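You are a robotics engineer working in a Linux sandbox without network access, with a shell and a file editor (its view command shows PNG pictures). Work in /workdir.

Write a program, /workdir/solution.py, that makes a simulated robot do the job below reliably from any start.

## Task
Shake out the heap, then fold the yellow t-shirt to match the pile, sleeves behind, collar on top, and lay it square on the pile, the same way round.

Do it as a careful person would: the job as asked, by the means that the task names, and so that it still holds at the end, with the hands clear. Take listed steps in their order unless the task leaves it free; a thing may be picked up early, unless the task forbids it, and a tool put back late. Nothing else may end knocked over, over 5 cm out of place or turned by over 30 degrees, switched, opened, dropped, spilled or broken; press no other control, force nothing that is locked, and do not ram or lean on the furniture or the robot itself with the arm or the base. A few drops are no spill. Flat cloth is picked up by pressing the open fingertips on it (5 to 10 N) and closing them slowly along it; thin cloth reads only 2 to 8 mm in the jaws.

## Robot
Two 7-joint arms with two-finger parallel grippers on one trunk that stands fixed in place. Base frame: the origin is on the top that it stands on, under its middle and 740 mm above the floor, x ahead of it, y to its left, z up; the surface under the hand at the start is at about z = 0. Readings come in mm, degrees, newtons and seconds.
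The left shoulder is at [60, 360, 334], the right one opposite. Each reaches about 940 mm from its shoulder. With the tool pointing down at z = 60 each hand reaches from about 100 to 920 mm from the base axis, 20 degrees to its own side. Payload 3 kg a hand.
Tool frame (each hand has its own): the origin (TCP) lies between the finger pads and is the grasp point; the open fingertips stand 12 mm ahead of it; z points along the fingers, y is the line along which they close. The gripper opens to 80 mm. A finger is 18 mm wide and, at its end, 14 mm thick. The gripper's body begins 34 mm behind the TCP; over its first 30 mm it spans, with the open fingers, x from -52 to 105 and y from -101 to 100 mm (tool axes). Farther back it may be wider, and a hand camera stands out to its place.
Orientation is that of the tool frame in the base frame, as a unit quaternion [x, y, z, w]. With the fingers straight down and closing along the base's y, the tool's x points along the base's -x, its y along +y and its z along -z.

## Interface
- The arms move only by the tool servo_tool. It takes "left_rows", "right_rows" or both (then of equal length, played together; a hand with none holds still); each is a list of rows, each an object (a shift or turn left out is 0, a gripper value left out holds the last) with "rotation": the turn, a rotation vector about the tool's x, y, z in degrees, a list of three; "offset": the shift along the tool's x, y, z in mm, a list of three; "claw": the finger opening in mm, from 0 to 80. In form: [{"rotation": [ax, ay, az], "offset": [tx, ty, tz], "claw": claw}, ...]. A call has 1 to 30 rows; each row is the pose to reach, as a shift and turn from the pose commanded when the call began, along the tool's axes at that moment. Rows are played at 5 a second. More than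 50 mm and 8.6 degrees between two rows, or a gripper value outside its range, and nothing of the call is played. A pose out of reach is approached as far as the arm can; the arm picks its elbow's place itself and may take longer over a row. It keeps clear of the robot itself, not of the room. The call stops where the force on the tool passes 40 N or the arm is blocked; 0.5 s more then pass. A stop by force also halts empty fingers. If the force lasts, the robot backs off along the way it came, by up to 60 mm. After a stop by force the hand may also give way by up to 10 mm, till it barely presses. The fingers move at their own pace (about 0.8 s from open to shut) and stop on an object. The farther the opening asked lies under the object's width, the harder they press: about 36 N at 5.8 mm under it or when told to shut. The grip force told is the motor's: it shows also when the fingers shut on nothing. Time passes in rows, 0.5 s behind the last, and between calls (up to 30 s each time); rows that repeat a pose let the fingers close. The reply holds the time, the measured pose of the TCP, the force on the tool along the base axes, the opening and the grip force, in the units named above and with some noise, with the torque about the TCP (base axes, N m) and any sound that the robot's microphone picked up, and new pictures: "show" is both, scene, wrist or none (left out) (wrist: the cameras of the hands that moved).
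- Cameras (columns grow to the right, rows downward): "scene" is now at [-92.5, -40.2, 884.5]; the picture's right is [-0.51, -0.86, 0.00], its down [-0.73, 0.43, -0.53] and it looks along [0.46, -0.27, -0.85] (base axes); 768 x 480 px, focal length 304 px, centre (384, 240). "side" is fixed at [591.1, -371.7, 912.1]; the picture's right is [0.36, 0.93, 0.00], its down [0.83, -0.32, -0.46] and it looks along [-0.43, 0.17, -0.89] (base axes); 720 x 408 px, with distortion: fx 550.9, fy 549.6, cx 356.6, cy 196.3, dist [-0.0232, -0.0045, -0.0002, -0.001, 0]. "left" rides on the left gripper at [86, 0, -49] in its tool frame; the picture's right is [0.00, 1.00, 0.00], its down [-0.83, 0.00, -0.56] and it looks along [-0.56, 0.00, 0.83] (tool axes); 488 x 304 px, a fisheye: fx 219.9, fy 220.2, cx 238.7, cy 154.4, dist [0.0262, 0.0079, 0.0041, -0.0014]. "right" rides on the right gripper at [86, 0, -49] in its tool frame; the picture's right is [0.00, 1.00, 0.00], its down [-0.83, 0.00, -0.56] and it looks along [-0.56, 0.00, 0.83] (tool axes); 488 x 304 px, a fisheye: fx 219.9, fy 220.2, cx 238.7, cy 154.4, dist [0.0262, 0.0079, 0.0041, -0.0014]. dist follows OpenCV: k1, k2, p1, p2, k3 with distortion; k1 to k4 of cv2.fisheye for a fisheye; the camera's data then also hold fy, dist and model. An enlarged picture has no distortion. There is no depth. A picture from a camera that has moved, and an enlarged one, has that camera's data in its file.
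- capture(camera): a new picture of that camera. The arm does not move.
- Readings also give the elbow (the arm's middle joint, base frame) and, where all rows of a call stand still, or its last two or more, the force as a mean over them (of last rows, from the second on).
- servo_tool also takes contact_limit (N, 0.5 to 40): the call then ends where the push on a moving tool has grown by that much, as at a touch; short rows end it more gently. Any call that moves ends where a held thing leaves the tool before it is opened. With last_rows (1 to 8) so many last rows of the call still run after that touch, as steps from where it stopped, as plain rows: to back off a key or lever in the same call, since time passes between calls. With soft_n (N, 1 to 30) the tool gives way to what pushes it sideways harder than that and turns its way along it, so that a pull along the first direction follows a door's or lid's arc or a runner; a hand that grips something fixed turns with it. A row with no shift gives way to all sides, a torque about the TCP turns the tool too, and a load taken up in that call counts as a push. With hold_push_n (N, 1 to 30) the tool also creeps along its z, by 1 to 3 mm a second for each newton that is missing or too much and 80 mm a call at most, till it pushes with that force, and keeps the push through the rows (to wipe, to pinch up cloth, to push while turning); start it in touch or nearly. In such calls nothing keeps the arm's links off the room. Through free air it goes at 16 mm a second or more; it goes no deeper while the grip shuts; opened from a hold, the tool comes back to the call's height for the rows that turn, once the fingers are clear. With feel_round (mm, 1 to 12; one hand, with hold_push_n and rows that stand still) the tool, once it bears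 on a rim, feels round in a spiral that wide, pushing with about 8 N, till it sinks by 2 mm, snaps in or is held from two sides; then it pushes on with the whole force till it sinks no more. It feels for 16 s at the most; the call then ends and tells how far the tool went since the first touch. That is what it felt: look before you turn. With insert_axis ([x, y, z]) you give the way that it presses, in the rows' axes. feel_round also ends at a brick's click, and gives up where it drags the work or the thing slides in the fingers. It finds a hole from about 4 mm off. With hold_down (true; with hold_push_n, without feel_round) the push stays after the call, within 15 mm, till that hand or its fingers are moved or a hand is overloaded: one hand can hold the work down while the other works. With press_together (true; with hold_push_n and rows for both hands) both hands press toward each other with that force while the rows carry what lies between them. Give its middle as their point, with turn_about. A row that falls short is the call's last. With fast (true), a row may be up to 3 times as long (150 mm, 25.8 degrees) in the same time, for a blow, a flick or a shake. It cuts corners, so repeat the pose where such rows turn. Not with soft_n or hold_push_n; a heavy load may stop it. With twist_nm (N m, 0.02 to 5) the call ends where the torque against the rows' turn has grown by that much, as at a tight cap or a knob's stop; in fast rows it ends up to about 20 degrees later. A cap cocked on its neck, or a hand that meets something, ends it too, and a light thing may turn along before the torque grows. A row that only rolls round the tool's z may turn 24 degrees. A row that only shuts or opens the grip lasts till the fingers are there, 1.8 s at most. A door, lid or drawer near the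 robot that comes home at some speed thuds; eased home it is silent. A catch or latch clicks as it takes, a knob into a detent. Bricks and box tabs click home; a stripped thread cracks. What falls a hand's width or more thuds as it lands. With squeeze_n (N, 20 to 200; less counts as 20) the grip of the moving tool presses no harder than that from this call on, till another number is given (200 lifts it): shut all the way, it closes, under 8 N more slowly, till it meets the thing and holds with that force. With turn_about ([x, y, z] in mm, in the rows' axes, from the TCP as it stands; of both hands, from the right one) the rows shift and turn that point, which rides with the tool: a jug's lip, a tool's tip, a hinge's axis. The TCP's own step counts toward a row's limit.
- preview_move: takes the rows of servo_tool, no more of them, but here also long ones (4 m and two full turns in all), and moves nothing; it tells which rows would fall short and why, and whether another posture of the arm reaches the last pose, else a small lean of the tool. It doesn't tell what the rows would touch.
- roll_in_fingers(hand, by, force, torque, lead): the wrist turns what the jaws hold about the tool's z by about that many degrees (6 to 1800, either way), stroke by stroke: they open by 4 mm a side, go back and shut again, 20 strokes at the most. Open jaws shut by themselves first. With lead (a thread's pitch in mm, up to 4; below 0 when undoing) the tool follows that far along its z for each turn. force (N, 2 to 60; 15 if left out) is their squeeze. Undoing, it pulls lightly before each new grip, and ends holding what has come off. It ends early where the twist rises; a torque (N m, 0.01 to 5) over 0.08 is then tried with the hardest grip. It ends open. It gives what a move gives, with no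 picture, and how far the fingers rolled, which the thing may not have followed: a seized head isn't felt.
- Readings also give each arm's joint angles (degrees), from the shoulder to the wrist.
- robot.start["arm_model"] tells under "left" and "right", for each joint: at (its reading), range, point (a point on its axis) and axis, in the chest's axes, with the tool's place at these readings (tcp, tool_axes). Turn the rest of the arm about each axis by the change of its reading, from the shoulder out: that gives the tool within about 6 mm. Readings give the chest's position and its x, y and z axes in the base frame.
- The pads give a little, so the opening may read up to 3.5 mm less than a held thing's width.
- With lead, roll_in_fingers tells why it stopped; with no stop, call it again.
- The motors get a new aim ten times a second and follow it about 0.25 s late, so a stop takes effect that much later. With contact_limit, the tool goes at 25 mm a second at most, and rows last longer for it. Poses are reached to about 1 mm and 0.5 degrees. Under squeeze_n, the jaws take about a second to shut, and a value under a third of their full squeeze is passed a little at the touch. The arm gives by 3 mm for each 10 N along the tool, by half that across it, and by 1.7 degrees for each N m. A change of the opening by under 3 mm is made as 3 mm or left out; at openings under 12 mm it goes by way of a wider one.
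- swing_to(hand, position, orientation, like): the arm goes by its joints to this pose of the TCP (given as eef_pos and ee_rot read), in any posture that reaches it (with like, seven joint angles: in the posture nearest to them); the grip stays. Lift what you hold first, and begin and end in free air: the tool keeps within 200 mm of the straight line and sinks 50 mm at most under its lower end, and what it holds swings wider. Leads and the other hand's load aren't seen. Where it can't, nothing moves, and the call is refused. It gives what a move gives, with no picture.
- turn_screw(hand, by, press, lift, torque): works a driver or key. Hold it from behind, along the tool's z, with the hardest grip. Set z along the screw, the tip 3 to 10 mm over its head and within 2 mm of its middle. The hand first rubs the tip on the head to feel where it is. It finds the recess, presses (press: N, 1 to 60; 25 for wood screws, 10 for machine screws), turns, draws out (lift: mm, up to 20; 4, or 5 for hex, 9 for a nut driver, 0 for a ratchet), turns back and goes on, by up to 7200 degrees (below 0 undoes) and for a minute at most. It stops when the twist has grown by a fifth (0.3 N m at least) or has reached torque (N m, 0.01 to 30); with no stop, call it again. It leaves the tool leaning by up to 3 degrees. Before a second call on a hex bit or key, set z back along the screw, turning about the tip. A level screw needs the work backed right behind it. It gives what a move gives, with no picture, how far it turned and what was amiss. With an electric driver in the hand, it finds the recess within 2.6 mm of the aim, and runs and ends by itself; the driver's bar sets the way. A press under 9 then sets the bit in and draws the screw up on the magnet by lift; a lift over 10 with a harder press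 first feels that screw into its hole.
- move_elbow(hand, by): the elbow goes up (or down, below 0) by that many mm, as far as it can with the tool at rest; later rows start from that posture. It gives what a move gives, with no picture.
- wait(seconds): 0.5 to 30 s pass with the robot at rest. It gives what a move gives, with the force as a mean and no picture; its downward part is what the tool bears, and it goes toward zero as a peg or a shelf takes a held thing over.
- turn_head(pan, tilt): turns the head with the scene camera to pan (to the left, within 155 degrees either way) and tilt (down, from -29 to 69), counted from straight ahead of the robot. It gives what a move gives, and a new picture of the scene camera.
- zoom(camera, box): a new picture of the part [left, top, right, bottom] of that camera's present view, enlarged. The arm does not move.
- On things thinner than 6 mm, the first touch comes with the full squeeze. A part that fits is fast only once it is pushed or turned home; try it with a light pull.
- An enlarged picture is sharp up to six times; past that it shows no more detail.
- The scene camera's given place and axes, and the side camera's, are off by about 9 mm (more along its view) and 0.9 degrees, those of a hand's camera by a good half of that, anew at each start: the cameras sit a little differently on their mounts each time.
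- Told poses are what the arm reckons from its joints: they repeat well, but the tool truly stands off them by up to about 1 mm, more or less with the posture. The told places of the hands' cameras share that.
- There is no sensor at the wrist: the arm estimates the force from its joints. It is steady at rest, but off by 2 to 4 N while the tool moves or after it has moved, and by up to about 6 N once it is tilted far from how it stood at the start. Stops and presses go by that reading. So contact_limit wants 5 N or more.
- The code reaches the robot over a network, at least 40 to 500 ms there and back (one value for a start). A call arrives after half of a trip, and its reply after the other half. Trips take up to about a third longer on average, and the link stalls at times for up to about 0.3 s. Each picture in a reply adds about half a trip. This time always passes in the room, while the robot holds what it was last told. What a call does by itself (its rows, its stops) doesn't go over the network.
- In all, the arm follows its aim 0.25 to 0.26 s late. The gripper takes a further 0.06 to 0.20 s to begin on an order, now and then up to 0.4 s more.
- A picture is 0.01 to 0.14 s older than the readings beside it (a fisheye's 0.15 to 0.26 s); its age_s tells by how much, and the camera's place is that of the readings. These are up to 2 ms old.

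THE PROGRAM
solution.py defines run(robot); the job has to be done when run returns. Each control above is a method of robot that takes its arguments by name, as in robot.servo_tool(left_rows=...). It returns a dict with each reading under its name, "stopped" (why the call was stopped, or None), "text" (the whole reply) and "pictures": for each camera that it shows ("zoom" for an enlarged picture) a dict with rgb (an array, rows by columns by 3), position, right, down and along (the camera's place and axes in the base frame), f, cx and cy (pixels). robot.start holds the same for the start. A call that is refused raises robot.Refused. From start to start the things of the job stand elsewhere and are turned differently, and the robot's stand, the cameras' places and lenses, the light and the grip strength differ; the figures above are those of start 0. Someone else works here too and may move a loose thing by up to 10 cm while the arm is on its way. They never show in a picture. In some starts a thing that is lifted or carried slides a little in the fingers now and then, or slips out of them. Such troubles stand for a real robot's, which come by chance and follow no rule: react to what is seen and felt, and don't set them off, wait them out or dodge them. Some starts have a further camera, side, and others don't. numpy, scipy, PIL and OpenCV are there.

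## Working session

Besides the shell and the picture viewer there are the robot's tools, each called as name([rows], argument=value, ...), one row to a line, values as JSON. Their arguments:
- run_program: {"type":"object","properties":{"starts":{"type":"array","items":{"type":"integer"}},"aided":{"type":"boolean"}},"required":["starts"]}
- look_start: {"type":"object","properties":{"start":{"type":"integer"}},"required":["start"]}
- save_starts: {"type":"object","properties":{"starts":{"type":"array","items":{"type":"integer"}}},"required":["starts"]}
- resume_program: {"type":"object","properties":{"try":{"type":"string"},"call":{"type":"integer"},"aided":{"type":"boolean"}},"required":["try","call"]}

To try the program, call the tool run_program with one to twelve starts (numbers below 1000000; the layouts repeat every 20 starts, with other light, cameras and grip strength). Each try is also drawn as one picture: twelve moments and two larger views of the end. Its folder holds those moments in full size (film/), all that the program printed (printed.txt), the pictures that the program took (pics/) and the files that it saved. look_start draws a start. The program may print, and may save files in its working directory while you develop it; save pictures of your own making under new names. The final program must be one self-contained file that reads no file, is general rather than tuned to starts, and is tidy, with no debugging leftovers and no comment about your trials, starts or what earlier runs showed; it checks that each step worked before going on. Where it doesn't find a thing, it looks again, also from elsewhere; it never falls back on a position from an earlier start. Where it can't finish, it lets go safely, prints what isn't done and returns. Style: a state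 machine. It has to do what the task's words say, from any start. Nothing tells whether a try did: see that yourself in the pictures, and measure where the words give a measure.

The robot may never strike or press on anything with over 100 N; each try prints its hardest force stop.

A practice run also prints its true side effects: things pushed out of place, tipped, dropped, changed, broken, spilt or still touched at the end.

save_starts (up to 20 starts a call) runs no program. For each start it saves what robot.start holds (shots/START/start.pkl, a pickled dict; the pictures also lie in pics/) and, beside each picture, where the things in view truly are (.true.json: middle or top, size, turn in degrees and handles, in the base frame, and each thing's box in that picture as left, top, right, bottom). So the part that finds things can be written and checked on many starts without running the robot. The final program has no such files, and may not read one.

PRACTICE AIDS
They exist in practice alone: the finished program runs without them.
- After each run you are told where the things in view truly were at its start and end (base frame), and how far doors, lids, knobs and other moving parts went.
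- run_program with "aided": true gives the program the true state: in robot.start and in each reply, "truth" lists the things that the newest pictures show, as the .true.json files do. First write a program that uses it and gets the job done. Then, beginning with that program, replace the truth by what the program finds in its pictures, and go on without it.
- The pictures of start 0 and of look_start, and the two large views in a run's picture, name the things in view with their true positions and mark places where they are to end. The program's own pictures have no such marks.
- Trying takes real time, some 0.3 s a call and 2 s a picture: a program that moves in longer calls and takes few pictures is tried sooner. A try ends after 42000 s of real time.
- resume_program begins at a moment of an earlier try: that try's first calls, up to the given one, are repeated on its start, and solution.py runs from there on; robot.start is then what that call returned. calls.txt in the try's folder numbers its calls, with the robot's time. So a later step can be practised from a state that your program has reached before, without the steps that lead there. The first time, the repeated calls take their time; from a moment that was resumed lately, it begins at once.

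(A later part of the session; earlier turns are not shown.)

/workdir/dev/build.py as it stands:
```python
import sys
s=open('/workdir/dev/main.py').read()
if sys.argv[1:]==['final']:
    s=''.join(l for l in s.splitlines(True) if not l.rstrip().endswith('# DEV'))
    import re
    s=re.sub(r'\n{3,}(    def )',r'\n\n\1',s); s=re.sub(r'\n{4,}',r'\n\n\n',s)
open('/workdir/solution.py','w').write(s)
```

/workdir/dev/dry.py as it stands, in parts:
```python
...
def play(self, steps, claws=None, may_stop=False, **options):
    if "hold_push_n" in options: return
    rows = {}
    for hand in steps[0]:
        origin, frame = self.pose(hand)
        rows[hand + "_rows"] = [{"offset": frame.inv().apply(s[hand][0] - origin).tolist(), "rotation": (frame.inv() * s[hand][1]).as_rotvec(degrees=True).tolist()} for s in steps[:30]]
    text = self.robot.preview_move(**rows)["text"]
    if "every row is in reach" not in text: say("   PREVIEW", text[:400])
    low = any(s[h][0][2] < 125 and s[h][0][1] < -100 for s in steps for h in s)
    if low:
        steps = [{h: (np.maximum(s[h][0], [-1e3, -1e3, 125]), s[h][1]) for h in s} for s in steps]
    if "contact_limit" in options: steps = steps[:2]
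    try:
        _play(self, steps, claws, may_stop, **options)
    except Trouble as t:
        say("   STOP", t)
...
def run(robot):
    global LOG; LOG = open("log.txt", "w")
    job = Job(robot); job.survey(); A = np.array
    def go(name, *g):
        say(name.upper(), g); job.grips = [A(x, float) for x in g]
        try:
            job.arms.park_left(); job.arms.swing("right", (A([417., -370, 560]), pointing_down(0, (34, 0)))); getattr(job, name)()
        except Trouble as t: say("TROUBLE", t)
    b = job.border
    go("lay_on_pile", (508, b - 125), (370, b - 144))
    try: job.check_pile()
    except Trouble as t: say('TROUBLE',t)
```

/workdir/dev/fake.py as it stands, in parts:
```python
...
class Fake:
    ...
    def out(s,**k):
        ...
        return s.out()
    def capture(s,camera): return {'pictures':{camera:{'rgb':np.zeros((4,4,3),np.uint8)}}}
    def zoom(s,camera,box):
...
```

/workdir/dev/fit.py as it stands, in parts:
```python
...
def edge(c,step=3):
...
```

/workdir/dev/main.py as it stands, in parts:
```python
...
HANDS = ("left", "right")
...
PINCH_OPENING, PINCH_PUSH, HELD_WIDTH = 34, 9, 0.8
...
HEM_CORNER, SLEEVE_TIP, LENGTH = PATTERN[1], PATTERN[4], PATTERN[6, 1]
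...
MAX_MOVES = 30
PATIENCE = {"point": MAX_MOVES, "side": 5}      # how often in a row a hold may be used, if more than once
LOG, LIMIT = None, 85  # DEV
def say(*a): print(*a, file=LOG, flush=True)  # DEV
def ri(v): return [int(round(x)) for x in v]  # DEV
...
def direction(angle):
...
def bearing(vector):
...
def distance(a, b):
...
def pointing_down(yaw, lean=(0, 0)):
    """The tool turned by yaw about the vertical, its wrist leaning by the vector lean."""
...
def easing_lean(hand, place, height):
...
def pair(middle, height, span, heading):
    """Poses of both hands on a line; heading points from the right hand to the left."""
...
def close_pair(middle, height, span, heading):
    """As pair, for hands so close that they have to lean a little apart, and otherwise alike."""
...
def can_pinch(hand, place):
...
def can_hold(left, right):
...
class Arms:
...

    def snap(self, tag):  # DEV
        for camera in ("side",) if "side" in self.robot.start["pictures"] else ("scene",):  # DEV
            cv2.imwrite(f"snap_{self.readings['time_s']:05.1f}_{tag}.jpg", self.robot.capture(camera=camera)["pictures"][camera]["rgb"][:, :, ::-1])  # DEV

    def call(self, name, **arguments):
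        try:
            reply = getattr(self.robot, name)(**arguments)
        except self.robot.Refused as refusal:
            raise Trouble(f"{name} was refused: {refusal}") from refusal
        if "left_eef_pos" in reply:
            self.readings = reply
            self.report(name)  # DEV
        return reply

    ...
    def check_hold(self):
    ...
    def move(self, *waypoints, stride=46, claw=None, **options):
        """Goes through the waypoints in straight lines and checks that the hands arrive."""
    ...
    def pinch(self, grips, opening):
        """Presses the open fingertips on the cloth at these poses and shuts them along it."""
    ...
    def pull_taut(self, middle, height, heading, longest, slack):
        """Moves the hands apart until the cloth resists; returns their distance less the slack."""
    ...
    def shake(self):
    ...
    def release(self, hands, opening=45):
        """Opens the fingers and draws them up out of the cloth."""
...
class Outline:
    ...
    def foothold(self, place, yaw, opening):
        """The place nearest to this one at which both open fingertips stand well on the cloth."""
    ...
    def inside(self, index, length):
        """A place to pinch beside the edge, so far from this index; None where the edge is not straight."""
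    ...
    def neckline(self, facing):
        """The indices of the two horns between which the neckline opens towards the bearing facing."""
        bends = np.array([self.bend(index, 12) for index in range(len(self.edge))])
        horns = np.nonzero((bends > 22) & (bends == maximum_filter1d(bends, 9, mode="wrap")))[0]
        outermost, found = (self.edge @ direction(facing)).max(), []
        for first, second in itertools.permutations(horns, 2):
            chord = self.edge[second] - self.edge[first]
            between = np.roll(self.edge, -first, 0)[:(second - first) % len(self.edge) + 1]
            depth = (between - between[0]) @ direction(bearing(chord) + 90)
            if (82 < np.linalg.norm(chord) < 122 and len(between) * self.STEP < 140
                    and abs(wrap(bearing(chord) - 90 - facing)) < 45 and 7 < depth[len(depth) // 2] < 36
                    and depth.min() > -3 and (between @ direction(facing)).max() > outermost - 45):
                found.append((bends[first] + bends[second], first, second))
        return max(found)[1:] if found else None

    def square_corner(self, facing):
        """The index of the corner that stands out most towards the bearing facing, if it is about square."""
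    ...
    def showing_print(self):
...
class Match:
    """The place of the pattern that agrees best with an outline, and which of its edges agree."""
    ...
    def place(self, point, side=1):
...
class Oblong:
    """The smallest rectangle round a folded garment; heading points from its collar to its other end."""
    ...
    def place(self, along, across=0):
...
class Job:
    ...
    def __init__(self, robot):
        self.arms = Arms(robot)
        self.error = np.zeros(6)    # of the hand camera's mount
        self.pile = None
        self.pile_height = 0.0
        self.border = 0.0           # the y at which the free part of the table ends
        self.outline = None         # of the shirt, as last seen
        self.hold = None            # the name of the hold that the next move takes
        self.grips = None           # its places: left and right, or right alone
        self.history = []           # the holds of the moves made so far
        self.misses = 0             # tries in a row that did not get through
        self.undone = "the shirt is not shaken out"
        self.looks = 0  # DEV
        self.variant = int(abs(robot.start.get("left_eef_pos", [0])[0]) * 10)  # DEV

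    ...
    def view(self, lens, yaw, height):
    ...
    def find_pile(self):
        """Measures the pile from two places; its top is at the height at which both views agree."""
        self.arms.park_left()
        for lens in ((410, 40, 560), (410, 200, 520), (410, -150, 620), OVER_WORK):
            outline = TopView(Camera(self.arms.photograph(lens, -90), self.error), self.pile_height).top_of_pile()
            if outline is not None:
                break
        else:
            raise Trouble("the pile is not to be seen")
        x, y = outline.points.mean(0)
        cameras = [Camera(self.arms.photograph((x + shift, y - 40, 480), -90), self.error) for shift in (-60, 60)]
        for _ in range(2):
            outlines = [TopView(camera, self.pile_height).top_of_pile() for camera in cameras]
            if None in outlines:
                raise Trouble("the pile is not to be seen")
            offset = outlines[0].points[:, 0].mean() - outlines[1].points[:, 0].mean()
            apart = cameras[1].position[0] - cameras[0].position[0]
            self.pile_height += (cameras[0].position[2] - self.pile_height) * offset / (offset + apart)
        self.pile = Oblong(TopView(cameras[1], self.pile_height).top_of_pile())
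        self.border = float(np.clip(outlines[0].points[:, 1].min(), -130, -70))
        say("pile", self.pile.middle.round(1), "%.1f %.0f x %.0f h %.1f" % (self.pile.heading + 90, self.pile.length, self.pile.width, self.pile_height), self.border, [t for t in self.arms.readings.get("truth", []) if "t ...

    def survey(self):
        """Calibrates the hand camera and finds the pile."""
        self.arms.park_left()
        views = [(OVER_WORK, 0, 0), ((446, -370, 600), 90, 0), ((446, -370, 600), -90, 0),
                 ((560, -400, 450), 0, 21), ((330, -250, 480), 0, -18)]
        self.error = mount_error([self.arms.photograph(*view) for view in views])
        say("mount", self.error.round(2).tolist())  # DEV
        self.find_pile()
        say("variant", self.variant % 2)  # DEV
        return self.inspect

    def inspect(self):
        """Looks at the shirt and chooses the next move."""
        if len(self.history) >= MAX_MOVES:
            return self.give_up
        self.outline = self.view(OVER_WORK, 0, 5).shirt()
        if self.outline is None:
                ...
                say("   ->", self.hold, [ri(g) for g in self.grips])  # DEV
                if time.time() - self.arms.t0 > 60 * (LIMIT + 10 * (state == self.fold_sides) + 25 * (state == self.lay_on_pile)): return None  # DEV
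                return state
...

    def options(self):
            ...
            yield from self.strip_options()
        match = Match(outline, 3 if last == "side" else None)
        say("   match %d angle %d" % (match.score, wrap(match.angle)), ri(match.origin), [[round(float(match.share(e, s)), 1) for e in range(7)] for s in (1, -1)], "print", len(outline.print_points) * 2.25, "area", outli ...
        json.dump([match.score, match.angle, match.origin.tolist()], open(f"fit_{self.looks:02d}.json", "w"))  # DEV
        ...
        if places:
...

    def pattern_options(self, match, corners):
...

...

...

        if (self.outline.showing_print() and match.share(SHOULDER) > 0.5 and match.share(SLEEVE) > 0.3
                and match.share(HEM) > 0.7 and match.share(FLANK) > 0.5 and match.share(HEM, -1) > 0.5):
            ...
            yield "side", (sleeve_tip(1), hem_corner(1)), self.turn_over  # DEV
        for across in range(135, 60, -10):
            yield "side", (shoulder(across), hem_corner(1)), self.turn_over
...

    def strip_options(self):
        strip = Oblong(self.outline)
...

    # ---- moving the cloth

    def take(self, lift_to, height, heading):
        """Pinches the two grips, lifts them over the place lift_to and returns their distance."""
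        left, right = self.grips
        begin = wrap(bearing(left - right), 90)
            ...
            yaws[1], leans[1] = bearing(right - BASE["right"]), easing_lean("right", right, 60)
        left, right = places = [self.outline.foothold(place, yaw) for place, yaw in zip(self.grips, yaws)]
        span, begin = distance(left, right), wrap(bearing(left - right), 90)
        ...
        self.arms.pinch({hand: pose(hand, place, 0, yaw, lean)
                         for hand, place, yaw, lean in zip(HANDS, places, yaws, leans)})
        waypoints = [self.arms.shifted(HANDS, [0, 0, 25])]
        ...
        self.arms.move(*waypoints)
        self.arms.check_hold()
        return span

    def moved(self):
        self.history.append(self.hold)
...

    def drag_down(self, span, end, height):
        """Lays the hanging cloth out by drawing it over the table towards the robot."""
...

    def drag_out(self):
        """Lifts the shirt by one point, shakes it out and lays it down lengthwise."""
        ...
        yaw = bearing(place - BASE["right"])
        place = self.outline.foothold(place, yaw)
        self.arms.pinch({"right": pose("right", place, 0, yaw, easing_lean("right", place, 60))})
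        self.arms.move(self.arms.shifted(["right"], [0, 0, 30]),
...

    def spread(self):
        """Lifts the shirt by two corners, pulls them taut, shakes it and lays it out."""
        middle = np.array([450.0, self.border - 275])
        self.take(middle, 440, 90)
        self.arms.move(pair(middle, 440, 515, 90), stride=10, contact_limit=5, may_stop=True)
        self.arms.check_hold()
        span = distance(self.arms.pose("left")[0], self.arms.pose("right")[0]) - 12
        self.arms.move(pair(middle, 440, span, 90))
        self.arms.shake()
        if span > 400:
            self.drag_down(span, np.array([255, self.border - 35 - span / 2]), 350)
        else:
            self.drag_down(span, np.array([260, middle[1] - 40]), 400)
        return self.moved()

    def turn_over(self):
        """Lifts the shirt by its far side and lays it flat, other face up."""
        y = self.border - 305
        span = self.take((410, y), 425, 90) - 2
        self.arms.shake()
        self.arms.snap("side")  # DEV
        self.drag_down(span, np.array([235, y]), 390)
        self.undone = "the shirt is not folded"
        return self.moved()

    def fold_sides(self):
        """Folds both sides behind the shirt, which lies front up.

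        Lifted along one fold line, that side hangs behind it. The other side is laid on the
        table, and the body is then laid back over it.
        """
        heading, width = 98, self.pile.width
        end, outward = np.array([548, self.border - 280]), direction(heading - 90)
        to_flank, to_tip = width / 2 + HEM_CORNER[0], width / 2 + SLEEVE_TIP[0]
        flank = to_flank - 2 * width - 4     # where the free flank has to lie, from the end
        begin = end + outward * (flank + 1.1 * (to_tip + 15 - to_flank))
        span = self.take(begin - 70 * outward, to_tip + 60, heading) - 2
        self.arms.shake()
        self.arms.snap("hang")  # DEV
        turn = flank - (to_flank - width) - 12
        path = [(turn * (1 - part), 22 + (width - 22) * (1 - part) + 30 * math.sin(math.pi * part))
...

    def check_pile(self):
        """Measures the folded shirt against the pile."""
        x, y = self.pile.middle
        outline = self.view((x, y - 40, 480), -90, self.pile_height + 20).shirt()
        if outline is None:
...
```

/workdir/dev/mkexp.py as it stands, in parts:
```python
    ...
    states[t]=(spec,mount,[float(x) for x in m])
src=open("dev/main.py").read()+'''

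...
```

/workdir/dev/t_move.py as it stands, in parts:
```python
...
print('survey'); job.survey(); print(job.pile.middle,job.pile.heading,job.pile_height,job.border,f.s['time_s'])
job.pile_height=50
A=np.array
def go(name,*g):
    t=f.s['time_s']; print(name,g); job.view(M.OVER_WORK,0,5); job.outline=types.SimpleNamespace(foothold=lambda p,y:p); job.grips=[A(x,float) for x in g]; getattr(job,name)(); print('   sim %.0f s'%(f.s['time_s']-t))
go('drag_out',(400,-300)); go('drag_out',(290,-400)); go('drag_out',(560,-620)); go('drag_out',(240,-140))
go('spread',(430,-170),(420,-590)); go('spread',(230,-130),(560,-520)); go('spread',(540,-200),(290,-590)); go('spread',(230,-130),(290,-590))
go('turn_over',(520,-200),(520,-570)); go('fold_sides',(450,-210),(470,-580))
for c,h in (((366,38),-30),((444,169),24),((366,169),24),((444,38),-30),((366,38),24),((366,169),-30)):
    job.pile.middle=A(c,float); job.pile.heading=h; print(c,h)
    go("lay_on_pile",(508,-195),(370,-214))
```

```bash
cd /workdir; python3 - <<'E'
s=open('dev/main.py').read()
def rep(a,b,n=1):
    global s
    assert s.count(a)==n,(a,s.count(a)); s=s.replace(a,b)
def between(a,b,new):
    global s
    i=s.index(a); j=s.index(b,i); s=s[:i]+new+s[j:]
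rep("7 < depth[len(depth) // 2] < 36","3.5 < depth[len(depth) // 2] < 36")
rep("depth.min() > -3 ","depth.min() > -4.5 ")
rep('PATIENCE = {"point": MAX_MOVES, "side": 5} ','PATIENCE = {"point": MAX_MOVES, "side": 3} ')
rep("LOG, LIMIT = None, 85","LOG, LIMIT = None, 62")
rep("LIMIT + 10 * (state == self.fold_sides) + 25 * (state == self.lay_on_pile)","LIMIT + 12 * (state == self.fold_sides) + 30 * (state == self.lay_on_pile)")
rep('''        self.border = float(np.clip(outlines[0].points[:, 1].min(), -130, -70))
''','''        self.pile_edge = outlines[0].points[:, 1].min()
        self.border = float(np.clip(self.pile_edge, -130, -70))
''')
rep('''        self.border = 0.0 ''','''        self.pile_edge = 0.0        # the least y of the pile
        self.border = 0.0 ''')
rep('say("variant", self.variant % 2)','say("variant", self.variant % 2, self.variant // 2 % 2)')
rep('''        match = Match(outline, 3 if last == "side" else None)
''','''        if last == "side":
            yield from self.landmark_options()
        match = Match(outline, 3 if last == "side" else None)
''')
between("        if (self.outline.showing_print() and match.share","        for across in range(135","")
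between("    def strip_options","    # ---- moving the cloth",'''    def landmark_options(self):
        """The shirt lies open, collar to the left: holds are measured from its neckline and far hem corner."""
        outline = self.outline
        horns, corner = outline.neckline(90), outline.square_corner(-45)
        say("   landmarks", horns, corner, "print", len(outline.print_points) * 2.25, "area", outline.area)  # DEV
        if horns is None or corner is None:
            return
        hold, across, state = (("fold line", self.fold_line(), self.fold_sides) if outline.showing_print()
                               else ("side", 120, self.turn_over))
        grips = outline.inside(horns[0], (44 - across) / 0.89), outline.inside(corner, across - 150)
        if all(grip is not None for grip in grips) and can_hold(*grips) and 336 - 0.6 * (across - 88) < distance(*grips) < 385:
            yield hold, grips, state

    def fold_line(self):
        """How far from the middle of the shirt it is pinched for the first fold."""
        if self.variant % 2: return self.pile.width / 2  # DEV
        return self.pile.width / 2 - 3

    def strip_options(self):
        """Both sides are folded in: a neat strip is taken across its middle."""
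        strip = Oblong(self.outline)
        levels = np.array([70, 120, 170, 220, 270, 320, strip.length - 40])
        flanks = np.array([strip.flanks(level) for level in levels])
        slope, shift = np.polyfit(levels, flanks.mean(1), 1)
        flanks -= (shift + slope * levels)[:, None]
        horns = self.outline.neckline(strip.heading + 180)
        collar = None if horns is None else (self.outline.edge[list(horns)].mean(0) - strip.middle) @ direction(strip.heading + 90) - shift
        say("   strip %.0f x %.0f heading %.0f fill %.2f slope %.3f collar %s" % (strip.length, strip.width, strip.heading, strip.fill, slope, collar), ri(strip.middle), flanks.round().tolist())  # DEV
        if strip.length > LENGTH - 30 and strip.width < self.pile.width + 30 and np.ptp(flanks[3]) > 140:
            level = self.pile.length + 4
            middle = strip.place(level - strip.length / 2, strip.flanks(level).mean())
            half = direction(strip.heading + 90 + math.degrees(slope)) * (np.ptp(strip.flanks(level)) / 2 - 17)
            if can_pinch("left", middle + half) and can_pinch("right", middle - half):
                yield "middle", (middle + half, middle - half), self.lay_on_pile

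''')
rep('''    def take(self, lift_to, height, heading):
        """Pinches the two grips, lifts them over the place lift_to and returns their distance."""
''','''    def opening(self):
        """Wider after each pinch that has failed."""
        return PINCH_OPENING + 5 * min(self.misses, 2)

    def take(self, lift_to, height, heading):
        """Pinches the two grips and lifts them over the place lift_to."""
''')
rep("self.outline.foothold(place, yaw) for","self.outline.foothold(place, yaw, self.opening()) for")
rep("in zip(HANDS, places, yaws, leans)})","in zip(HANDS, places, yaws, leans)}, self.opening())")
rep('''        self.arms.check_hold()
        return span

    def moved''','''        self.arms.check_hold()

    def moved''')
between("    def drag_down","    def drag_out",'''    def drag_down(self, span, start_x, height, end):
        """Lays the hanging cloth out by drawing it over the table towards the robot."""
        begin = np.array([start_x, end[1]])
        slope = [pair(begin + (end - begin) * part, height + (24 - height) * min(1, 1.06 * part), span, 95 + 5 * part)
                 for part in np.linspace(0, 1, 15)]
        self.arms.move(slope[0], slope[0], *slope)
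        self.arms.check_hold()
        self.arms.release(HANDS)

''')
rep("place = self.outline.foothold(place, yaw)","place = self.outline.foothold(place, yaw, self.opening())")
rep('easing_lean("right", place, 60))})','easing_lean("right", place, 60))}, self.opening())')
between("    def spread(self)","    def check_pile",'''    def spread(self):
        """Lifts the shirt by two corners, pulls them taut, shakes it and lays it out."""
        middle = np.array([450.0, self.border - 275])
        self.take(middle, 440, 90)
        span = self.arms.pull_taut(middle, 440, 90, longest=515, slack=12)
        self.arms.shake()
        if span > 400:
            self.drag_down(span, 625, 350, np.array([255, self.border - 35 - span / 2]))
        else:
            self.drag_down(span, 625, 400, np.array([260, middle[1] - 40]))
        return self.moved()

    def turn_over(self):
        """Lifts the shirt by its far side and lays it flat, other face up."""
        middle = np.array([420.0, self.border - 305])
        self.take(middle, 435, 90)
        span = self.arms.pull_taut(middle, 435, 90, longest=420, slack=6)
        self.arms.shake()
        self.drag_down(span, 640, 410, np.array([235, middle[1]]))
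        self.undone = "the shirt is not folded"
        return self.moved()

    def fold_sides(self):
        """Folds both sides behind the shirt, which lies front up.

        Lifted along one fold line, that side hangs behind it. The other side is laid on the
        table, and the body is then laid back over it.
        """
        heading, width = 113, 2 * self.fold_line() - 1
        outward = direction(heading - 90)
        end = np.array([422, min(-300, self.pile_edge - 235)]) + outward * (width / 2 - 6)
        to_flank, to_tip = width / 2 + HEM_CORNER[0], width / 2 + SLEEVE_TIP[0]
        flank = to_flank - 2 * width - 4     # where the free flank has to lie, from the end
        begin = end + outward * (flank + 1.1 * (to_tip + 15 - to_flank))
        clear = begin + [-25, -45]
        self.take(clear, to_tip + 60, 103)
        span = self.arms.pull_taut(clear, to_tip + 60, 103, longest=395, slack=5)
        self.arms.shake()
        turn = flank - (to_flank - width) - 8
        path = [(turn * (1 - part), 22 + (width - 22) * (1 - part) + 30 * math.sin(math.pi * part))
                for part in np.linspace(0, 1, 9)]
        top = pair(begin, to_tip + 15, span, heading)
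        waypoints = [pair(end + outward * shift, height, span, heading) for shift, height in path[:1] + path]
        for poses in waypoints:     # keeps the gripper's body off the pile
            position, rotation = poses["left"]
            lean = np.interp(position[2], [40, 120], [10, 0]) * direction(heading + 180)
            poses["left"] = position, pointing_down(0, lean) * pointing_down(0).inv() * rotation
        self.arms.move(pair(begin, to_tip + 45, span, heading), top, top, top, *waypoints, stride=30)
        self.arms.check_hold()
        self.arms.release(HANDS, 30)
        self.undone = "the shirt is not folded in half and laid on the pile"
        return self.moved()

    def lay_on_pile(self):
        """Lifts the strip across its middle, so that it hangs doubled, and draws it onto the pile, collar on top."""
        self.find_pile()
        left, right = self.grips
        span, begin, middle = distance(left, right), bearing(left - right), (left + right) / 2
        pile, top, heading = self.pile, self.pile_height + 11, self.pile.heading + 90
        self.arms.pinch({hand: (position * [1, 1, 0], rotation) for hand, (position, rotation)
                         in close_pair(middle, 20, span, begin).items()}, self.opening() + 4)
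        clear = pile.length + 28        # the height at which the ends hang clear of the table
        self.arms.move(*(close_pair(middle, height, span, begin) for height in (40, 80, 130, 190, clear)), stride=25)
        self.arms.check_hold()
        near, far = -pile.length / 2 - 45, pile.length / 2 - 15
        if self.variant // 2 % 2: near += 35  # DEV
        over = pile.place(near)
        carry = [close_pair(middle + (over - middle) * part, clear + (top + 5) * min(1, 2 * part), span,
                            begin + (heading - begin) * min(1, 1.3 * part)) for part in (0.2, 0.4, 0.6, 0.8, 1, 1, 1)]
        self.arms.move(*carry, stride=30)
        self.arms.check_hold()
        self.arms.snap("over")  # DEV
        arc = [close_pair(pile.place(near + (far - near) * math.sin(angle)),
                          top + 24 + (clear - top - 12) * math.cos(angle), span, heading)
               for angle in np.linspace(0, math.pi / 2, 11)]
        self.arms.move(*arc, stride=35)
        self.arms.check_hold()
        self.arms.snap("down")  # DEV
        self.arms.release(HANDS, 36)
        self.misses = 0
        return self.check_pile

''')
between("    def snap(self","    def call(self",'''    def snap(self, tag):  # DEV
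        rgb = self.robot.capture(camera="right")["pictures"]["right"]["rgb"]  # DEV
        cv2.imwrite(f"snap_{self.readings['time_s']:05.1f}_{tag}.jpg", rgb[::-1, 391:87:-1, ::-1])  # DEV

''')
rep("self.view((x, y - 40, 480), -90, self.pile_height + 20)","self.view((x, y - 40, 480), -90, self.pile_height + 29)")
open('dev/main.py','w').write(s)
t=open('dev/t_move.py').read()
t=t.replace("lambda p,y:p","lambda p,y,o:p").replace('(508,-195),(370,-214)','(484,-274),(362,-326)').replace("job.pile_height=50","job.pile_height=39; job.find_pile=lambda:None; job.variant=0").replace("go('fold_sides',(450,-210),(470,-580))","go('fold_sides',(400,-160),(470,-510))")
open('dev/t_move.py','w').write(t)
E
python3 dev/t_move.py 2>&1 | grep -v LIMIT | cut -c1-150 | head -70
```

```text
survey
[357.77315897  21.77995139] -14.311149597167969 -56.98092919194535 -70.0 22.5
drag_out ((400, -300),)
   sim 21 s
drag_out ((290, -400),)
   sim 21 s
drag_out ((560, -620),)
   sim 21 s
drag_out ((240, -140),)
   sim 22 s
spread ((430, -170), (420, -590))
   sim 26 s
spread ((230, -130), (560, -520))
   sim 28 s
spread ((540, -200), (290, -590))
   sim 29 s
spread ((230, -130), (290, -590))
   sim 29 s
turn_over ((520, -200), (520, -570))
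   sim 29 s
fold_sides ((400, -160), (470, -510))
   sim 31 s
(366, 38) -30
lay_on_pile ((484, -274), (362, -326))
Traceback (most recent call last):
  File "/workdir/dev/t_move.py", line 19, in <module>
    go("lay_on_pile",(484,-274),(362,-326))
    ~~^^^^^^^^^^^^^^^^^^^^^^^^^^^^^^^^^^^^^
  File "/workdir/dev/t_move.py", line 13, in go
    t=f.s['time_s']; print(name,g); job.view(M.OVER_WORK,0,5); job.outline=types.SimpleNamespace(foothold=lambda p,y,o:p); job.grips=[A(x,float) for x
                                                                                                                                                      
  File "/workdir/dev/main.py", line 865, in lay_on_pile
    self.arms.snap("over")  # DEV
    ~~~~~~~~~~~~~~^^^^^^^^
  File "/workdir/dev/main.py", line 152, in snap
    cv2.imwrite(f"snap_{self.readings['time_s']:05.1f}_{tag}.jpg", rgb[::-1, 391:87:-1, ::-1])  # DEV
    ~~~~~~~~~~~^^^^^^^^^^^^^^^^^^^^^^^^^^^^^^^^^^^^^^^^^^^^^^^^^^^^^^^^^^^^^^^^^^^^^^^^^^^^^^^
cv2.error: OpenCV(4.12.0) /io/opencv/modules/imgcodecs/src/loadsave.cpp:1146: error: (-215:Assertion failed) !_img.empty() in function 'imwrite'
```

```bash
cd /workdir; sed -i 's/np.zeros((4,4,3),np.uint8)/np.zeros((304,488,3),np.uint8)/' dev/fake.py; python3 dev/t_move.py 2>&1 | grep -v LIMIT | cut -c1-130 | tail -n +20 | awk '/^   (IK|ELBOW)/{c++; if(c>3) next} !/^   (IK|ELBOW)/{c=0} {print}' | head -60
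```

```text
   sim 29 s
fold_sides ((400, -160), (470, -510))
   sim 31 s
(366, 38) -30
lay_on_pile ((484, -274), (362, -326))
   sim 30 s
(444, 169) 24
lay_on_pile ((484, -274), (362, -326))
   sim 29 s
(366, 169) 24
lay_on_pile ((484, -274), (362, -326))
   sim 30 s
(444, 38) -30
lay_on_pile ((484, -274), (362, -326))
   sim 30 s
(366, 38) 24
lay_on_pile ((484, -274), (362, -326))
   sim 29 s
(366, 169) -30
lay_on_pile ((484, -274), (362, -326))
   sim 31 s
```

```bash
cd /workdir; python3 - <<'E'
s=open('dev/dry.py').read()
i=s.index("    b = job.border")
s=s[:i]+'''    import types
    job.outline = types.SimpleNamespace(foothold=lambda p, y, o: p); job.variant = 0; job.find_pile = lambda: None
    go("fold_sides", (400, -160), (470, -510))
    c = A([422, min(-300, job.pile_edge - 235)])
    go("lay_on_pile", c + 66 * direction(23), c - 66 * direction(23))
    go("turn_over", (480, -300), (290, -580))
    c = c + [-20, -5]
    go("lay_on_pile", c + 62 * direction(18), c - 62 * direction(18))
'''
s=s.replace('if "contact_limit" in options: steps = steps[:2]','if "contact_limit" in options: steps = steps[:1]')
open('dev/dry.py','w').write(s)
E
python3 dev/build.py; cat dev/dry.py >> solution.py; python3 -c "import ast;ast.parse(open('solution.py').read())"
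```

```text
(no output)
```

run_program(starts=[2,9,14,16,7,8], aided=true)

```text
start 2: the program ran to its end; ended at 146 s after 84 calls; force stops 0; side effects: none; picture: runs/015_start2/film.png
truly, at the start (base frame, mm): yellow t-shirt middle [351.0, -322.0, 32.0], its own corners (two of the hem, then the upper outer ends) [[355.0, -401.0, 1.0], [347.0, -329.0, 1.0], [449.0, -273.0, 1.0], [274.0, -377.0, 1.0]], the middle of its top edge [373.0, -238.0, 5.0], 21% lying open; folded teal t-shirt middle [369.0, 38.0, 39.0], turned 76.0 degrees; folded red t-shirt middle [359.0, 38.0, 18.0], turned 73.0 degrees; clothes board middle [363.0, 35.0, 4.0], turned 75.0 degrees
truly, at the end (base frame, mm): yellow t-shirt middle [351.0, -322.0, 32.0], its own corners (two of the hem, then the upper outer ends) [[355.0, -401.0, 1.0], [347.0, -329.0, 1.0], [449.0, -273.0, 1.0], [274.0, -377.0, 1.0]], the middle of its top edge [373.0, -238.0, 5.0], 21% lying open; folded teal t-shirt middle [369.0, 38.0, 39.0], turned 76.0 degrees; folded red t-shirt middle [359.0, 38.0, 18.0], turned 73.0 degrees; clothes board middle [363.0, 35.0, 4.0], turned 75.0 degrees

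start 9: the program ran to its end; ended at 158 s after 84 calls; force stops 0; side effects: none; picture: runs/015_start9/film.png
truly, at the start (base frame, mm): yellow t-shirt middle [347.0, -325.0, 35.0], its own corners (two of the hem, then the upper outer ends) [[303.0, -318.0, 1.0], [353.0, -298.0, 2.0], [463.0, -316.0, 1.0], [307.0, -383.0, 1.0]], the middle of its top edge [377.0, -326.0, 56.0], 18% lying open; folded teal t-shirt middle [370.0, 58.0, 39.0], turned 60.0 degrees; folded red t-shirt middle [361.0, 55.0, 18.0], turned 57.0 degrees; clothes board middle [363.0, 57.0, 4.0], turned 59.0 degrees
truly, at the end (base frame, mm): yellow t-shirt middle [347.0, -325.0, 35.0], its own corners (two of the hem, then the upper outer ends) [[303.0, -318.0, 1.0], [353.0, -298.0, 2.0], [463.0, -316.0, 1.0], [307.0, -383.0, 1.0]], the middle of its top edge [376.0, -326.0, 56.0], 18% lying open; folded teal t-shirt middle [370.0, 58.0, 39.0], turned 60.0 degrees; folded red t-shirt middle [361.0, 55.0, 18.0], turned 57.0 degrees; clothes board middle [363.0, 57.0, 4.0], turned 59.0 degrees

start 14: the program ran to its end; ended at 166 s after 84 calls; force stops 0; side effects: none; picture: runs/015_start14/film.png
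truly, at the start (base frame, mm): yellow t-shirt middle [373.0, -325.0, 35.0], its own corners (two of the hem, then the upper outer ends) [[417.0, -332.0, 1.0], [367.0, -352.0, 2.0], [257.0, -334.0, 1.0], [413.0, -267.0, 1.0]], the middle of its top edge [343.0, -324.0, 56.0], 18% lying open; folded teal t-shirt middle [432.0, 44.0, 39.0], turned 103.0 degrees; folded red t-shirt middle [421.0, 32.0, 18.0], turned 100.0 degrees; clothes board middle [427.0, 39.0, 4.0], turned 102.0 degrees
truly, at the end (base frame, mm): yellow t-shirt middle [373.0, -324.0, 34.0], its own corners (two of the hem, then the upper outer ends) [[417.0, -332.0, 1.0], [367.0, -352.0, 2.0], [257.0, -334.0, 1.0], [413.0, -267.0, 1.0]], the middle of its top edge [341.0, -324.0, 54.0], 18% lying open; folded teal t-shirt middle [432.0, 44.0, 39.0], turned 103.0 degrees; folded red t-shirt middle [421.0, 32.0, 18.0], turned 100.0 degrees; clothes board middle [427.0, 39.0, 4.0], turned 102.0 degrees

start 16: the program ran to its end; ended at 127 s after 56 calls; force stops 0; side effects: none; picture: runs/015_start16/film.png
truly, at the start (base frame, mm): yellow t-shirt middle [373.0, -325.0, 35.0], its own corners (two of the hem, then the upper outer ends) [[417.0, -332.0, 1.0], [367.0, -352.0, 2.0], [257.0, -334.0, 1.0], [413.0, -267.0, 1.0]], the middle of its top edge [343.0, -324.0, 56.0], 18% lying open; folded teal t-shirt middle [366.0, 169.0, 39.0], turned 110.0 degrees; folded red t-shirt middle [357.0, 159.0, 18.0], turned 107.0 degrees; clothes board middle [363.0, 163.0, 4.0], turned 108.0 degrees
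truly, at the end (base frame, mm): yellow t-shirt middle [373.0, -324.0, 34.0], its own corners (two of the hem, then the upper outer ends) [[417.0, -332.0, 1.0], [367.0, -352.0, 2.0], [257.0, -334.0, 1.0], [413.0, -267.0, 1.0]], the middle of its top edge [341.0, -324.0, 54.0], 18% lying open; folded teal t-shirt middle [366.0, 169.0, 39.0], turned 110.0 degrees; folded red t-shirt middle [357.0, 159.0, 18.0], turned 107.0 degrees; clothes board middle [363.0, 163.0, 4.0], turned 108.0 degrees

start 7: the program ran to its end; ended at 165 s after 84 calls; force stops 0; side effects: none; picture: runs/015_start7/film.png
truly, at the start (base frame, mm): yellow t-shirt middle [347.0, -325.0, 35.0], its own corners (two of the hem, then the upper outer ends) [[303.0, -318.0, 1.0], [353.0, -298.0, 2.0], [463.0, -316.0, 1.0], [307.0, -383.0, 1.0]], the middle of its top edge [377.0, -326.0, 56.0], 18% lying open; folded teal t-shirt middle [383.0, 138.0, 39.0], turned 114.0 degrees; folded red t-shirt middle [376.0, 131.0, 18.0], turned 111.0 degrees; clothes board middle [381.0, 132.0, 4.0], turned 112.0 degrees
truly, at the end (base frame, mm): yellow t-shirt middle [347.0, -325.0, 35.0], its own corners (two of the hem, then the upper outer ends) [[303.0, -318.0, 1.0], [353.0, -298.0, 2.0], [463.0, -316.0, 1.0], [307.0, -383.0, 1.0]], the middle of its top edge [377.0, -326.0, 56.0], 18% lying open; folded teal t-shirt middle [383.0, 138.0, 39.0], turned 114.0 degrees; folded red t-shirt middle [376.0, 131.0, 18.0], turned 111.0 degrees; clothes board middle [381.0, 132.0, 4.0], turned 112.0 degrees

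start 8: the program ran to its end; ended at 155 s after 84 calls; force stops 0; side effects: none; picture: runs/015_start8/film.png
truly, at the start (base frame, mm): yellow t-shirt middle [369.0, -328.0, 32.0], its own corners (two of the hem, then the upper outer ends) [[365.0, -249.0, 1.0], [373.0, -321.0, 1.0], [271.0, -377.0, 1.0], [446.0, -273.0, 1.0]], the middle of its top edge [347.0, -412.0, 5.0], 20% lying open; folded teal t-shirt middle [444.0, 94.0, 39.0], turned 87.0 degrees; folded red t-shirt middle [434.0, 94.0, 18.0], turned 84.0 degrees; clothes board middle [438.0, 89.0, 4.0], turned 86.0 degrees
truly, at the end (base frame, mm): yellow t-shirt middle [369.0, -328.0, 32.0], its own corners (two of the hem, then the upper outer ends) [[365.0, -249.0, 1.0], [373.0, -321.0, 1.0], [271.0, -377.0, 1.0], [446.0, -273.0, 1.0]], the middle of its top edge [347.0, -412.0, 5.0], 20% lying open; folded teal t-shirt middle [444.0, 94.0, 39.0], turned 87.0 degrees; folded red t-shirt middle [434.0, 94.0, 18.0], turned 84.0 degrees; clothes board middle [438.0, 89.0, 4.0], turned 86.0 degrees
```

```bash
cd /workdir; for s in 2 9 14 16 7 8; do echo == $s; grep "PREVIEW\|STOP\|TROUBLE\|TEXT\|no way" runs/015_start$s/log.txt | cut -c1-330; python3 - <<E
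import re,numpy as np
t=open('runs/015_start$s/log.txt').read()
e=np.array([[eval(x) for x in re.findall(r'el(\[.*?\])',l)] for l in t.splitlines() if l.count('el[')==2])
print('elbow min x',e[:,:,0].min(0),'left max y',e[:,0,1].max(),'right y',e[:,1,1].min(),e[:,1,1].max())
E
done; sed -n '/^FOLD/,/^TURN/p' runs/015_start2/log.txt | sed 's/ w[0-9.]* f\[[^]]*\]//g' | cut -c1-170
```

```text
== 2
   TEXT time_s: 46.2
   TEXT time_s: 57.0
   TEXT time_s: 75.2
   TEXT time_s: 103.7
   TEXT time_s: 114.4
   TEXT time_s: 135.3
   PREVIEW right hand would fall short: row 3, 4, 6 (row 3: joint 4 at its end (1 is at the shoulder); short by 8.0 mm and 0.0 degrees; no clear posture reaches the last pose from here; it does with the tool turned by [14.0, 4.0, -4.0] degrees about the base axes)
   TEXT time_s: 138.8
   STOP stopped in row 15 (right hand): the arm was blocked (upper arm on something outside); the commanded pose is now the measured one
   TEXT time_s: 142.9
   STOP stopped in row 2 (right hand): the arm was blocked (upper arm on something outside); the commanded pose is now the measured one
   TEXT time_s: 143.8
elbow min x [ -74 -167] left max y 540 right y -428 -186
== 9
   TEXT time_s: 50.0
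   TEXT time_s: 62.2
   TEXT time_s: 81.3
   TEXT time_s: 111.9
   TEXT time_s: 123.6
   PREVIEW left hand would fall short: row 6 (row 6: the arm would meet the other arm; short by 14.0 mm and 0.0 degrees; no clear posture reaches the last pose from here; it does with the tool turned by [-3.0, 15.0, 0.0] degrees about the base axes)
   TEXT time_s: 145.6
   PREVIEW right hand would fall short: row 3, 4, 5, 8 (row 3: the arm would meet the robot's body; short by 20.0 mm and 0.0 degrees; no clear posture reaches the last pose from here; it does with the tool turned by [5.0, -14.0, -1.0] degrees about the base axes)
   STOP stopped in row 18 (left hand): the arm was blocked (forearm on something outside); the commanded pose is now the measured one
   TEXT time_s: 154.2
   STOP stopped in row 1 (left hand): the arm was blocked (forearm on something outside); the commanded pose is now the measured one
   TEXT time_s: 155.3
   STOP stopped in row 4 (left hand): the arm was blocked; the commanded pose is now the measured one
elbow min x [-58 -56] left max y 527 right y -552 -303
== 14
   TEXT time_s: 52.9
   TEXT time_s: 65.0
   TEXT time_s: 84.6
   TEXT time_s: 115.1
   TEXT time_s: 127.1
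   TEXT time_s: 150.1
   PREVIEW right hand would fall short: row 3, 4, 6 (row 3: joint 4 at its end (1 is at the shoulder); short by 8.0 mm and 0.0 degrees; no clear posture reaches the last pose from here; it does with the tool turned by [13.0, -7.0, -3.0] degrees about the base axes)
elbow min x [ -59 -112] left max y 529 right y -429 -195
== 16
   TEXT time_s: 71.5
   TEXT time_s: 87.0
   TEXT time_s: 108.1
   STOP stopped in row 6 (left hand): the arm was blocked (forearm on something outside); the commanded pose is now the measured one
   TEXT time_s: 122.4
   STOP stopped in row 4 (left hand): the arm was blocked (forearm on something outside); the commanded pose is now the measured one
TROUBLE stopped (left hand): the arm was blocked (forearm on something outside); the commanded pose is now the measured one
TROUBLE stopped (left hand): the arm was blocked (forearm on something outside); the commanded pose is now the measured one
elbow min x [-83 -44] left max y 523 right y -453 -309
== 7
   TEXT time_s: 60.1
   TEXT time_s: 71.3
   TEXT time_s: 89.4
   TEXT time_s: 117.9
   TEXT time_s: 128.4
   PREVIEW left hand would fall short: row 6 (row 6: the arm would meet the other arm; short by 19.0 mm and 0.0 degrees; no clear posture reaches the last pose from here; it does with the tool turned by [-3.0, 15.0, 0.0] degrees about the base axes)
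   TEXT time_s: 150.1
   PREVIEW right hand would fall short: row 3, 4 (row 3: joint 4 at its end (1 is at the shoulder); short by 8.0 mm and 0.0 degrees; no clear posture reaches the last pose from here; it does with the tool turned by [13.0, -7.0, -3.0] degrees about the base axes)
   TEXT time_s: 154.8
   STOP stopped in row 18 (left hand): the arm was blocked (upper arm on something outside); the commanded pose is now the measured one
   TEXT time_s: 160.1
   PREVIEW left hand would fall short: row 4 (row 4: the arm would meet the other arm; short by 19.0 mm and 4.0 degrees; another posture of the arm reaches the last pose)
   STOP stopped in row 4 (left hand): the arm was blocked (upper arm on something outside); the commanded pose is now the measured one
   TEXT time_s: 162.7
elbow min x [ -66 -162] left max y 533 right y -479 -190
== 8
   TEXT time_s: 48.3
   TEXT time_s: 60.5
   TEXT time_s: 79.9
   TEXT time_s: 109.3
   TEXT time_s: 120.6
   PREVIEW left hand would fall short: row 6 (row 6: the arm would meet the other arm; short by 18.0 mm and 0.0 degrees; no clear posture reaches the last pose from here; it does with the tool turned by [-3.0, 15.0, 0.0] degrees about the base axes)
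   TEXT time_s: 142.3
   PREVIEW right hand would fall short: row 3, 4, 6 (row 3: joint 4 at its end (1 is at the shoulder); short by 8.0 mm and 0.0 degrees; another posture of the arm reaches the last pose)
   TEXT time_s: 145.9
   STOP stopped in row 16 (left hand): the arm was blocked (forearm on something outside); the commanded pose is now the measured one
   TEXT time_s: 151.0
   STOP stopped in row 3 (left hand): the arm was blocked (forearm on something outside); the commanded pose is now the measured one
   TEXT time_s: 153.1
elbow min x [ -55 -123] left max y 531 right y -409 -186
FOLD_SIDES ((400, -160), (470, -510))
  swing_to  r86 s38 l[450,380,300] q[-32,-29,28] el[6,281,646] r[417,-370,560] q[1,-10,-2] el[85,-362,660] 
   foothold [0, 0] [0, 0] yaws [-90, 101]
  swing_to  r94 s41 l[450,380,300] q[-32,-29,28] el[6,281,646] r[470,-510,130] q[-25,4,4] el[157,-397,644] 
  swing_to  r100 s44 l[399,-160,130] q[58,32,1] el[187,158,557] r[470,-510,130] q[-25,4,4] el[157,-397,644] 
  servo_tool r103 s46 l[401,-160,126] q[58,33,1] el[188,157,555] r[470,-510,125] q[-25,4,4] el[160,-399,643] 
   TEXT time_s: 46.2
left_eef_pos: [401.2, -159.8, 125.5]
left_ee_rot: [0.703, 0.703, 0.075, -0.074]
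left_ft 170.0]
right joints allow a turn about the tool's z of: [240.0, -90.0]
chest position: [-0.1, -0.1, 334.0]
chest axes: [[1.0, 0.0, 0.0], [0.0, 1.0, 0.0], [0.0, 0.0, 1.0]]
head pan, tilt: [-38.6, 59.8]
  servo_tool r108 s49 l[428,-139,386] q[50,11,4] el[146,249,629] r[508,-489,387] q[-21,-16,4] el[54,-351,660] 
  servo_tool r110 s50 l[426,-132,386] q[50,10,4] el[142,254,632] r[510,-498,386] q[-21,-15,4] el[57,-353,661] 
  servo_tool r112 s51 l[426,-134,386] q[50,10,4] el[144,252,631] r[510,-496,386] q[-21,-16,4] el[57,-353,661] 
  servo_tool r124 s57 l[425,-99,124] q[50,27,2] el[198,191,578] r[570,-438,124] q[-16,15,7] el[217,-394,618] 
   TEXT time_s: 57.0
left_eef_pos: [425.2, -99.0, 124.3]
left_ee_rot: [0.548, 0.832, 0.044, -0.069]
left_ft_ 60.0]
right joints allow a turn about the tool's z of: [280.0, -130.0]
chest position: [-0.1, -0.1, 334.0]
chest axes: [[1.0, 0.0, 0.0], [0.0, 1.0, 0.0], [0.0, 0.0, 1.0]]
head pan, tilt: [-38.6, 59.8]
  servo_tool r129 s59 l[425,-100,230] q[49,18,3] el[172,224,609] r[570,-439,230] q[-16,2,8] el[154,-376,647] 
LAY_ON_PILE (array([ 482.75332033, -274.21174552]), array([ 361.24667967, -325.78825448]))
  swing_to  r136 s62 l[450,380,301] q[-32,-29,28] el[6,280,646] r[570,-439,230] q[-16,2,8] el[154,-376,646] 
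  swing_to  r144 s66 l[450,380,301] q[-32,-29,28] el[6,280,646] r[416,-370,560] q[-1,-10,0] el[86,-361,660] 
  swing_to  r149 s69 l[450,380,301] q[-32,-29,28] el[6,280,646] r[430,-521,130] q[-10,-1,-14] el[132,-392,651] 
  swing_to  r156 s72 l[512,-271,130] q[45,60,12] el[269,124,420] r[430,-521,130] q[-10,-1,-14] el[132,-392,651] 
  servo_tool r167 s75 l[484,-274,125] q[46,56,13] el[261,127,443] r[362,-325,125] q[-8,-15,19] el[57,-332,659] 
   TEXT time_s: 75.2
left_eef_pos: [483.5, -274.2, 125.1]
left_ee_rot: [0.974, 0.198, -0.102, 0.023]
left_ft 30.0]
right joints allow a turn about the tool's z of: [110.0, -190.0]
chest position: [-0.1, -0.1, 334.0]
chest axes: [[1.0, 0.0, 0.0], [0.0, 1.0, 0.0], [0.0, 0.0, 1.0]]
head pan, tilt: [-38.6, 59.8]
  servo_tool r188 s79 l[482,-275,249] q[43,60,18] el[270,127,425] r[361,-326,250] q[-11,-33,18] el[-39,-313,642] 
  servo_tool r200 s84 l[231,135,304] q[26,-38,22] el[-74,390,630] r[203,6,301] q[32,-35,29] el[-65,-391,634] 
  servo_tool r208 s88 l[478,81,71] q[16,22,16] el[236,286,599] r[448,-47,72] q[10,22,25] el[240,-293,598] 
  servo_tool r213 s90 l[476,82,176] q[13,6,20] el[161,308,640] r[448,-48,178] q[0,5,38] el[154,-309,643] 
TURN_OVER ((480, -300), (290, -580))
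```

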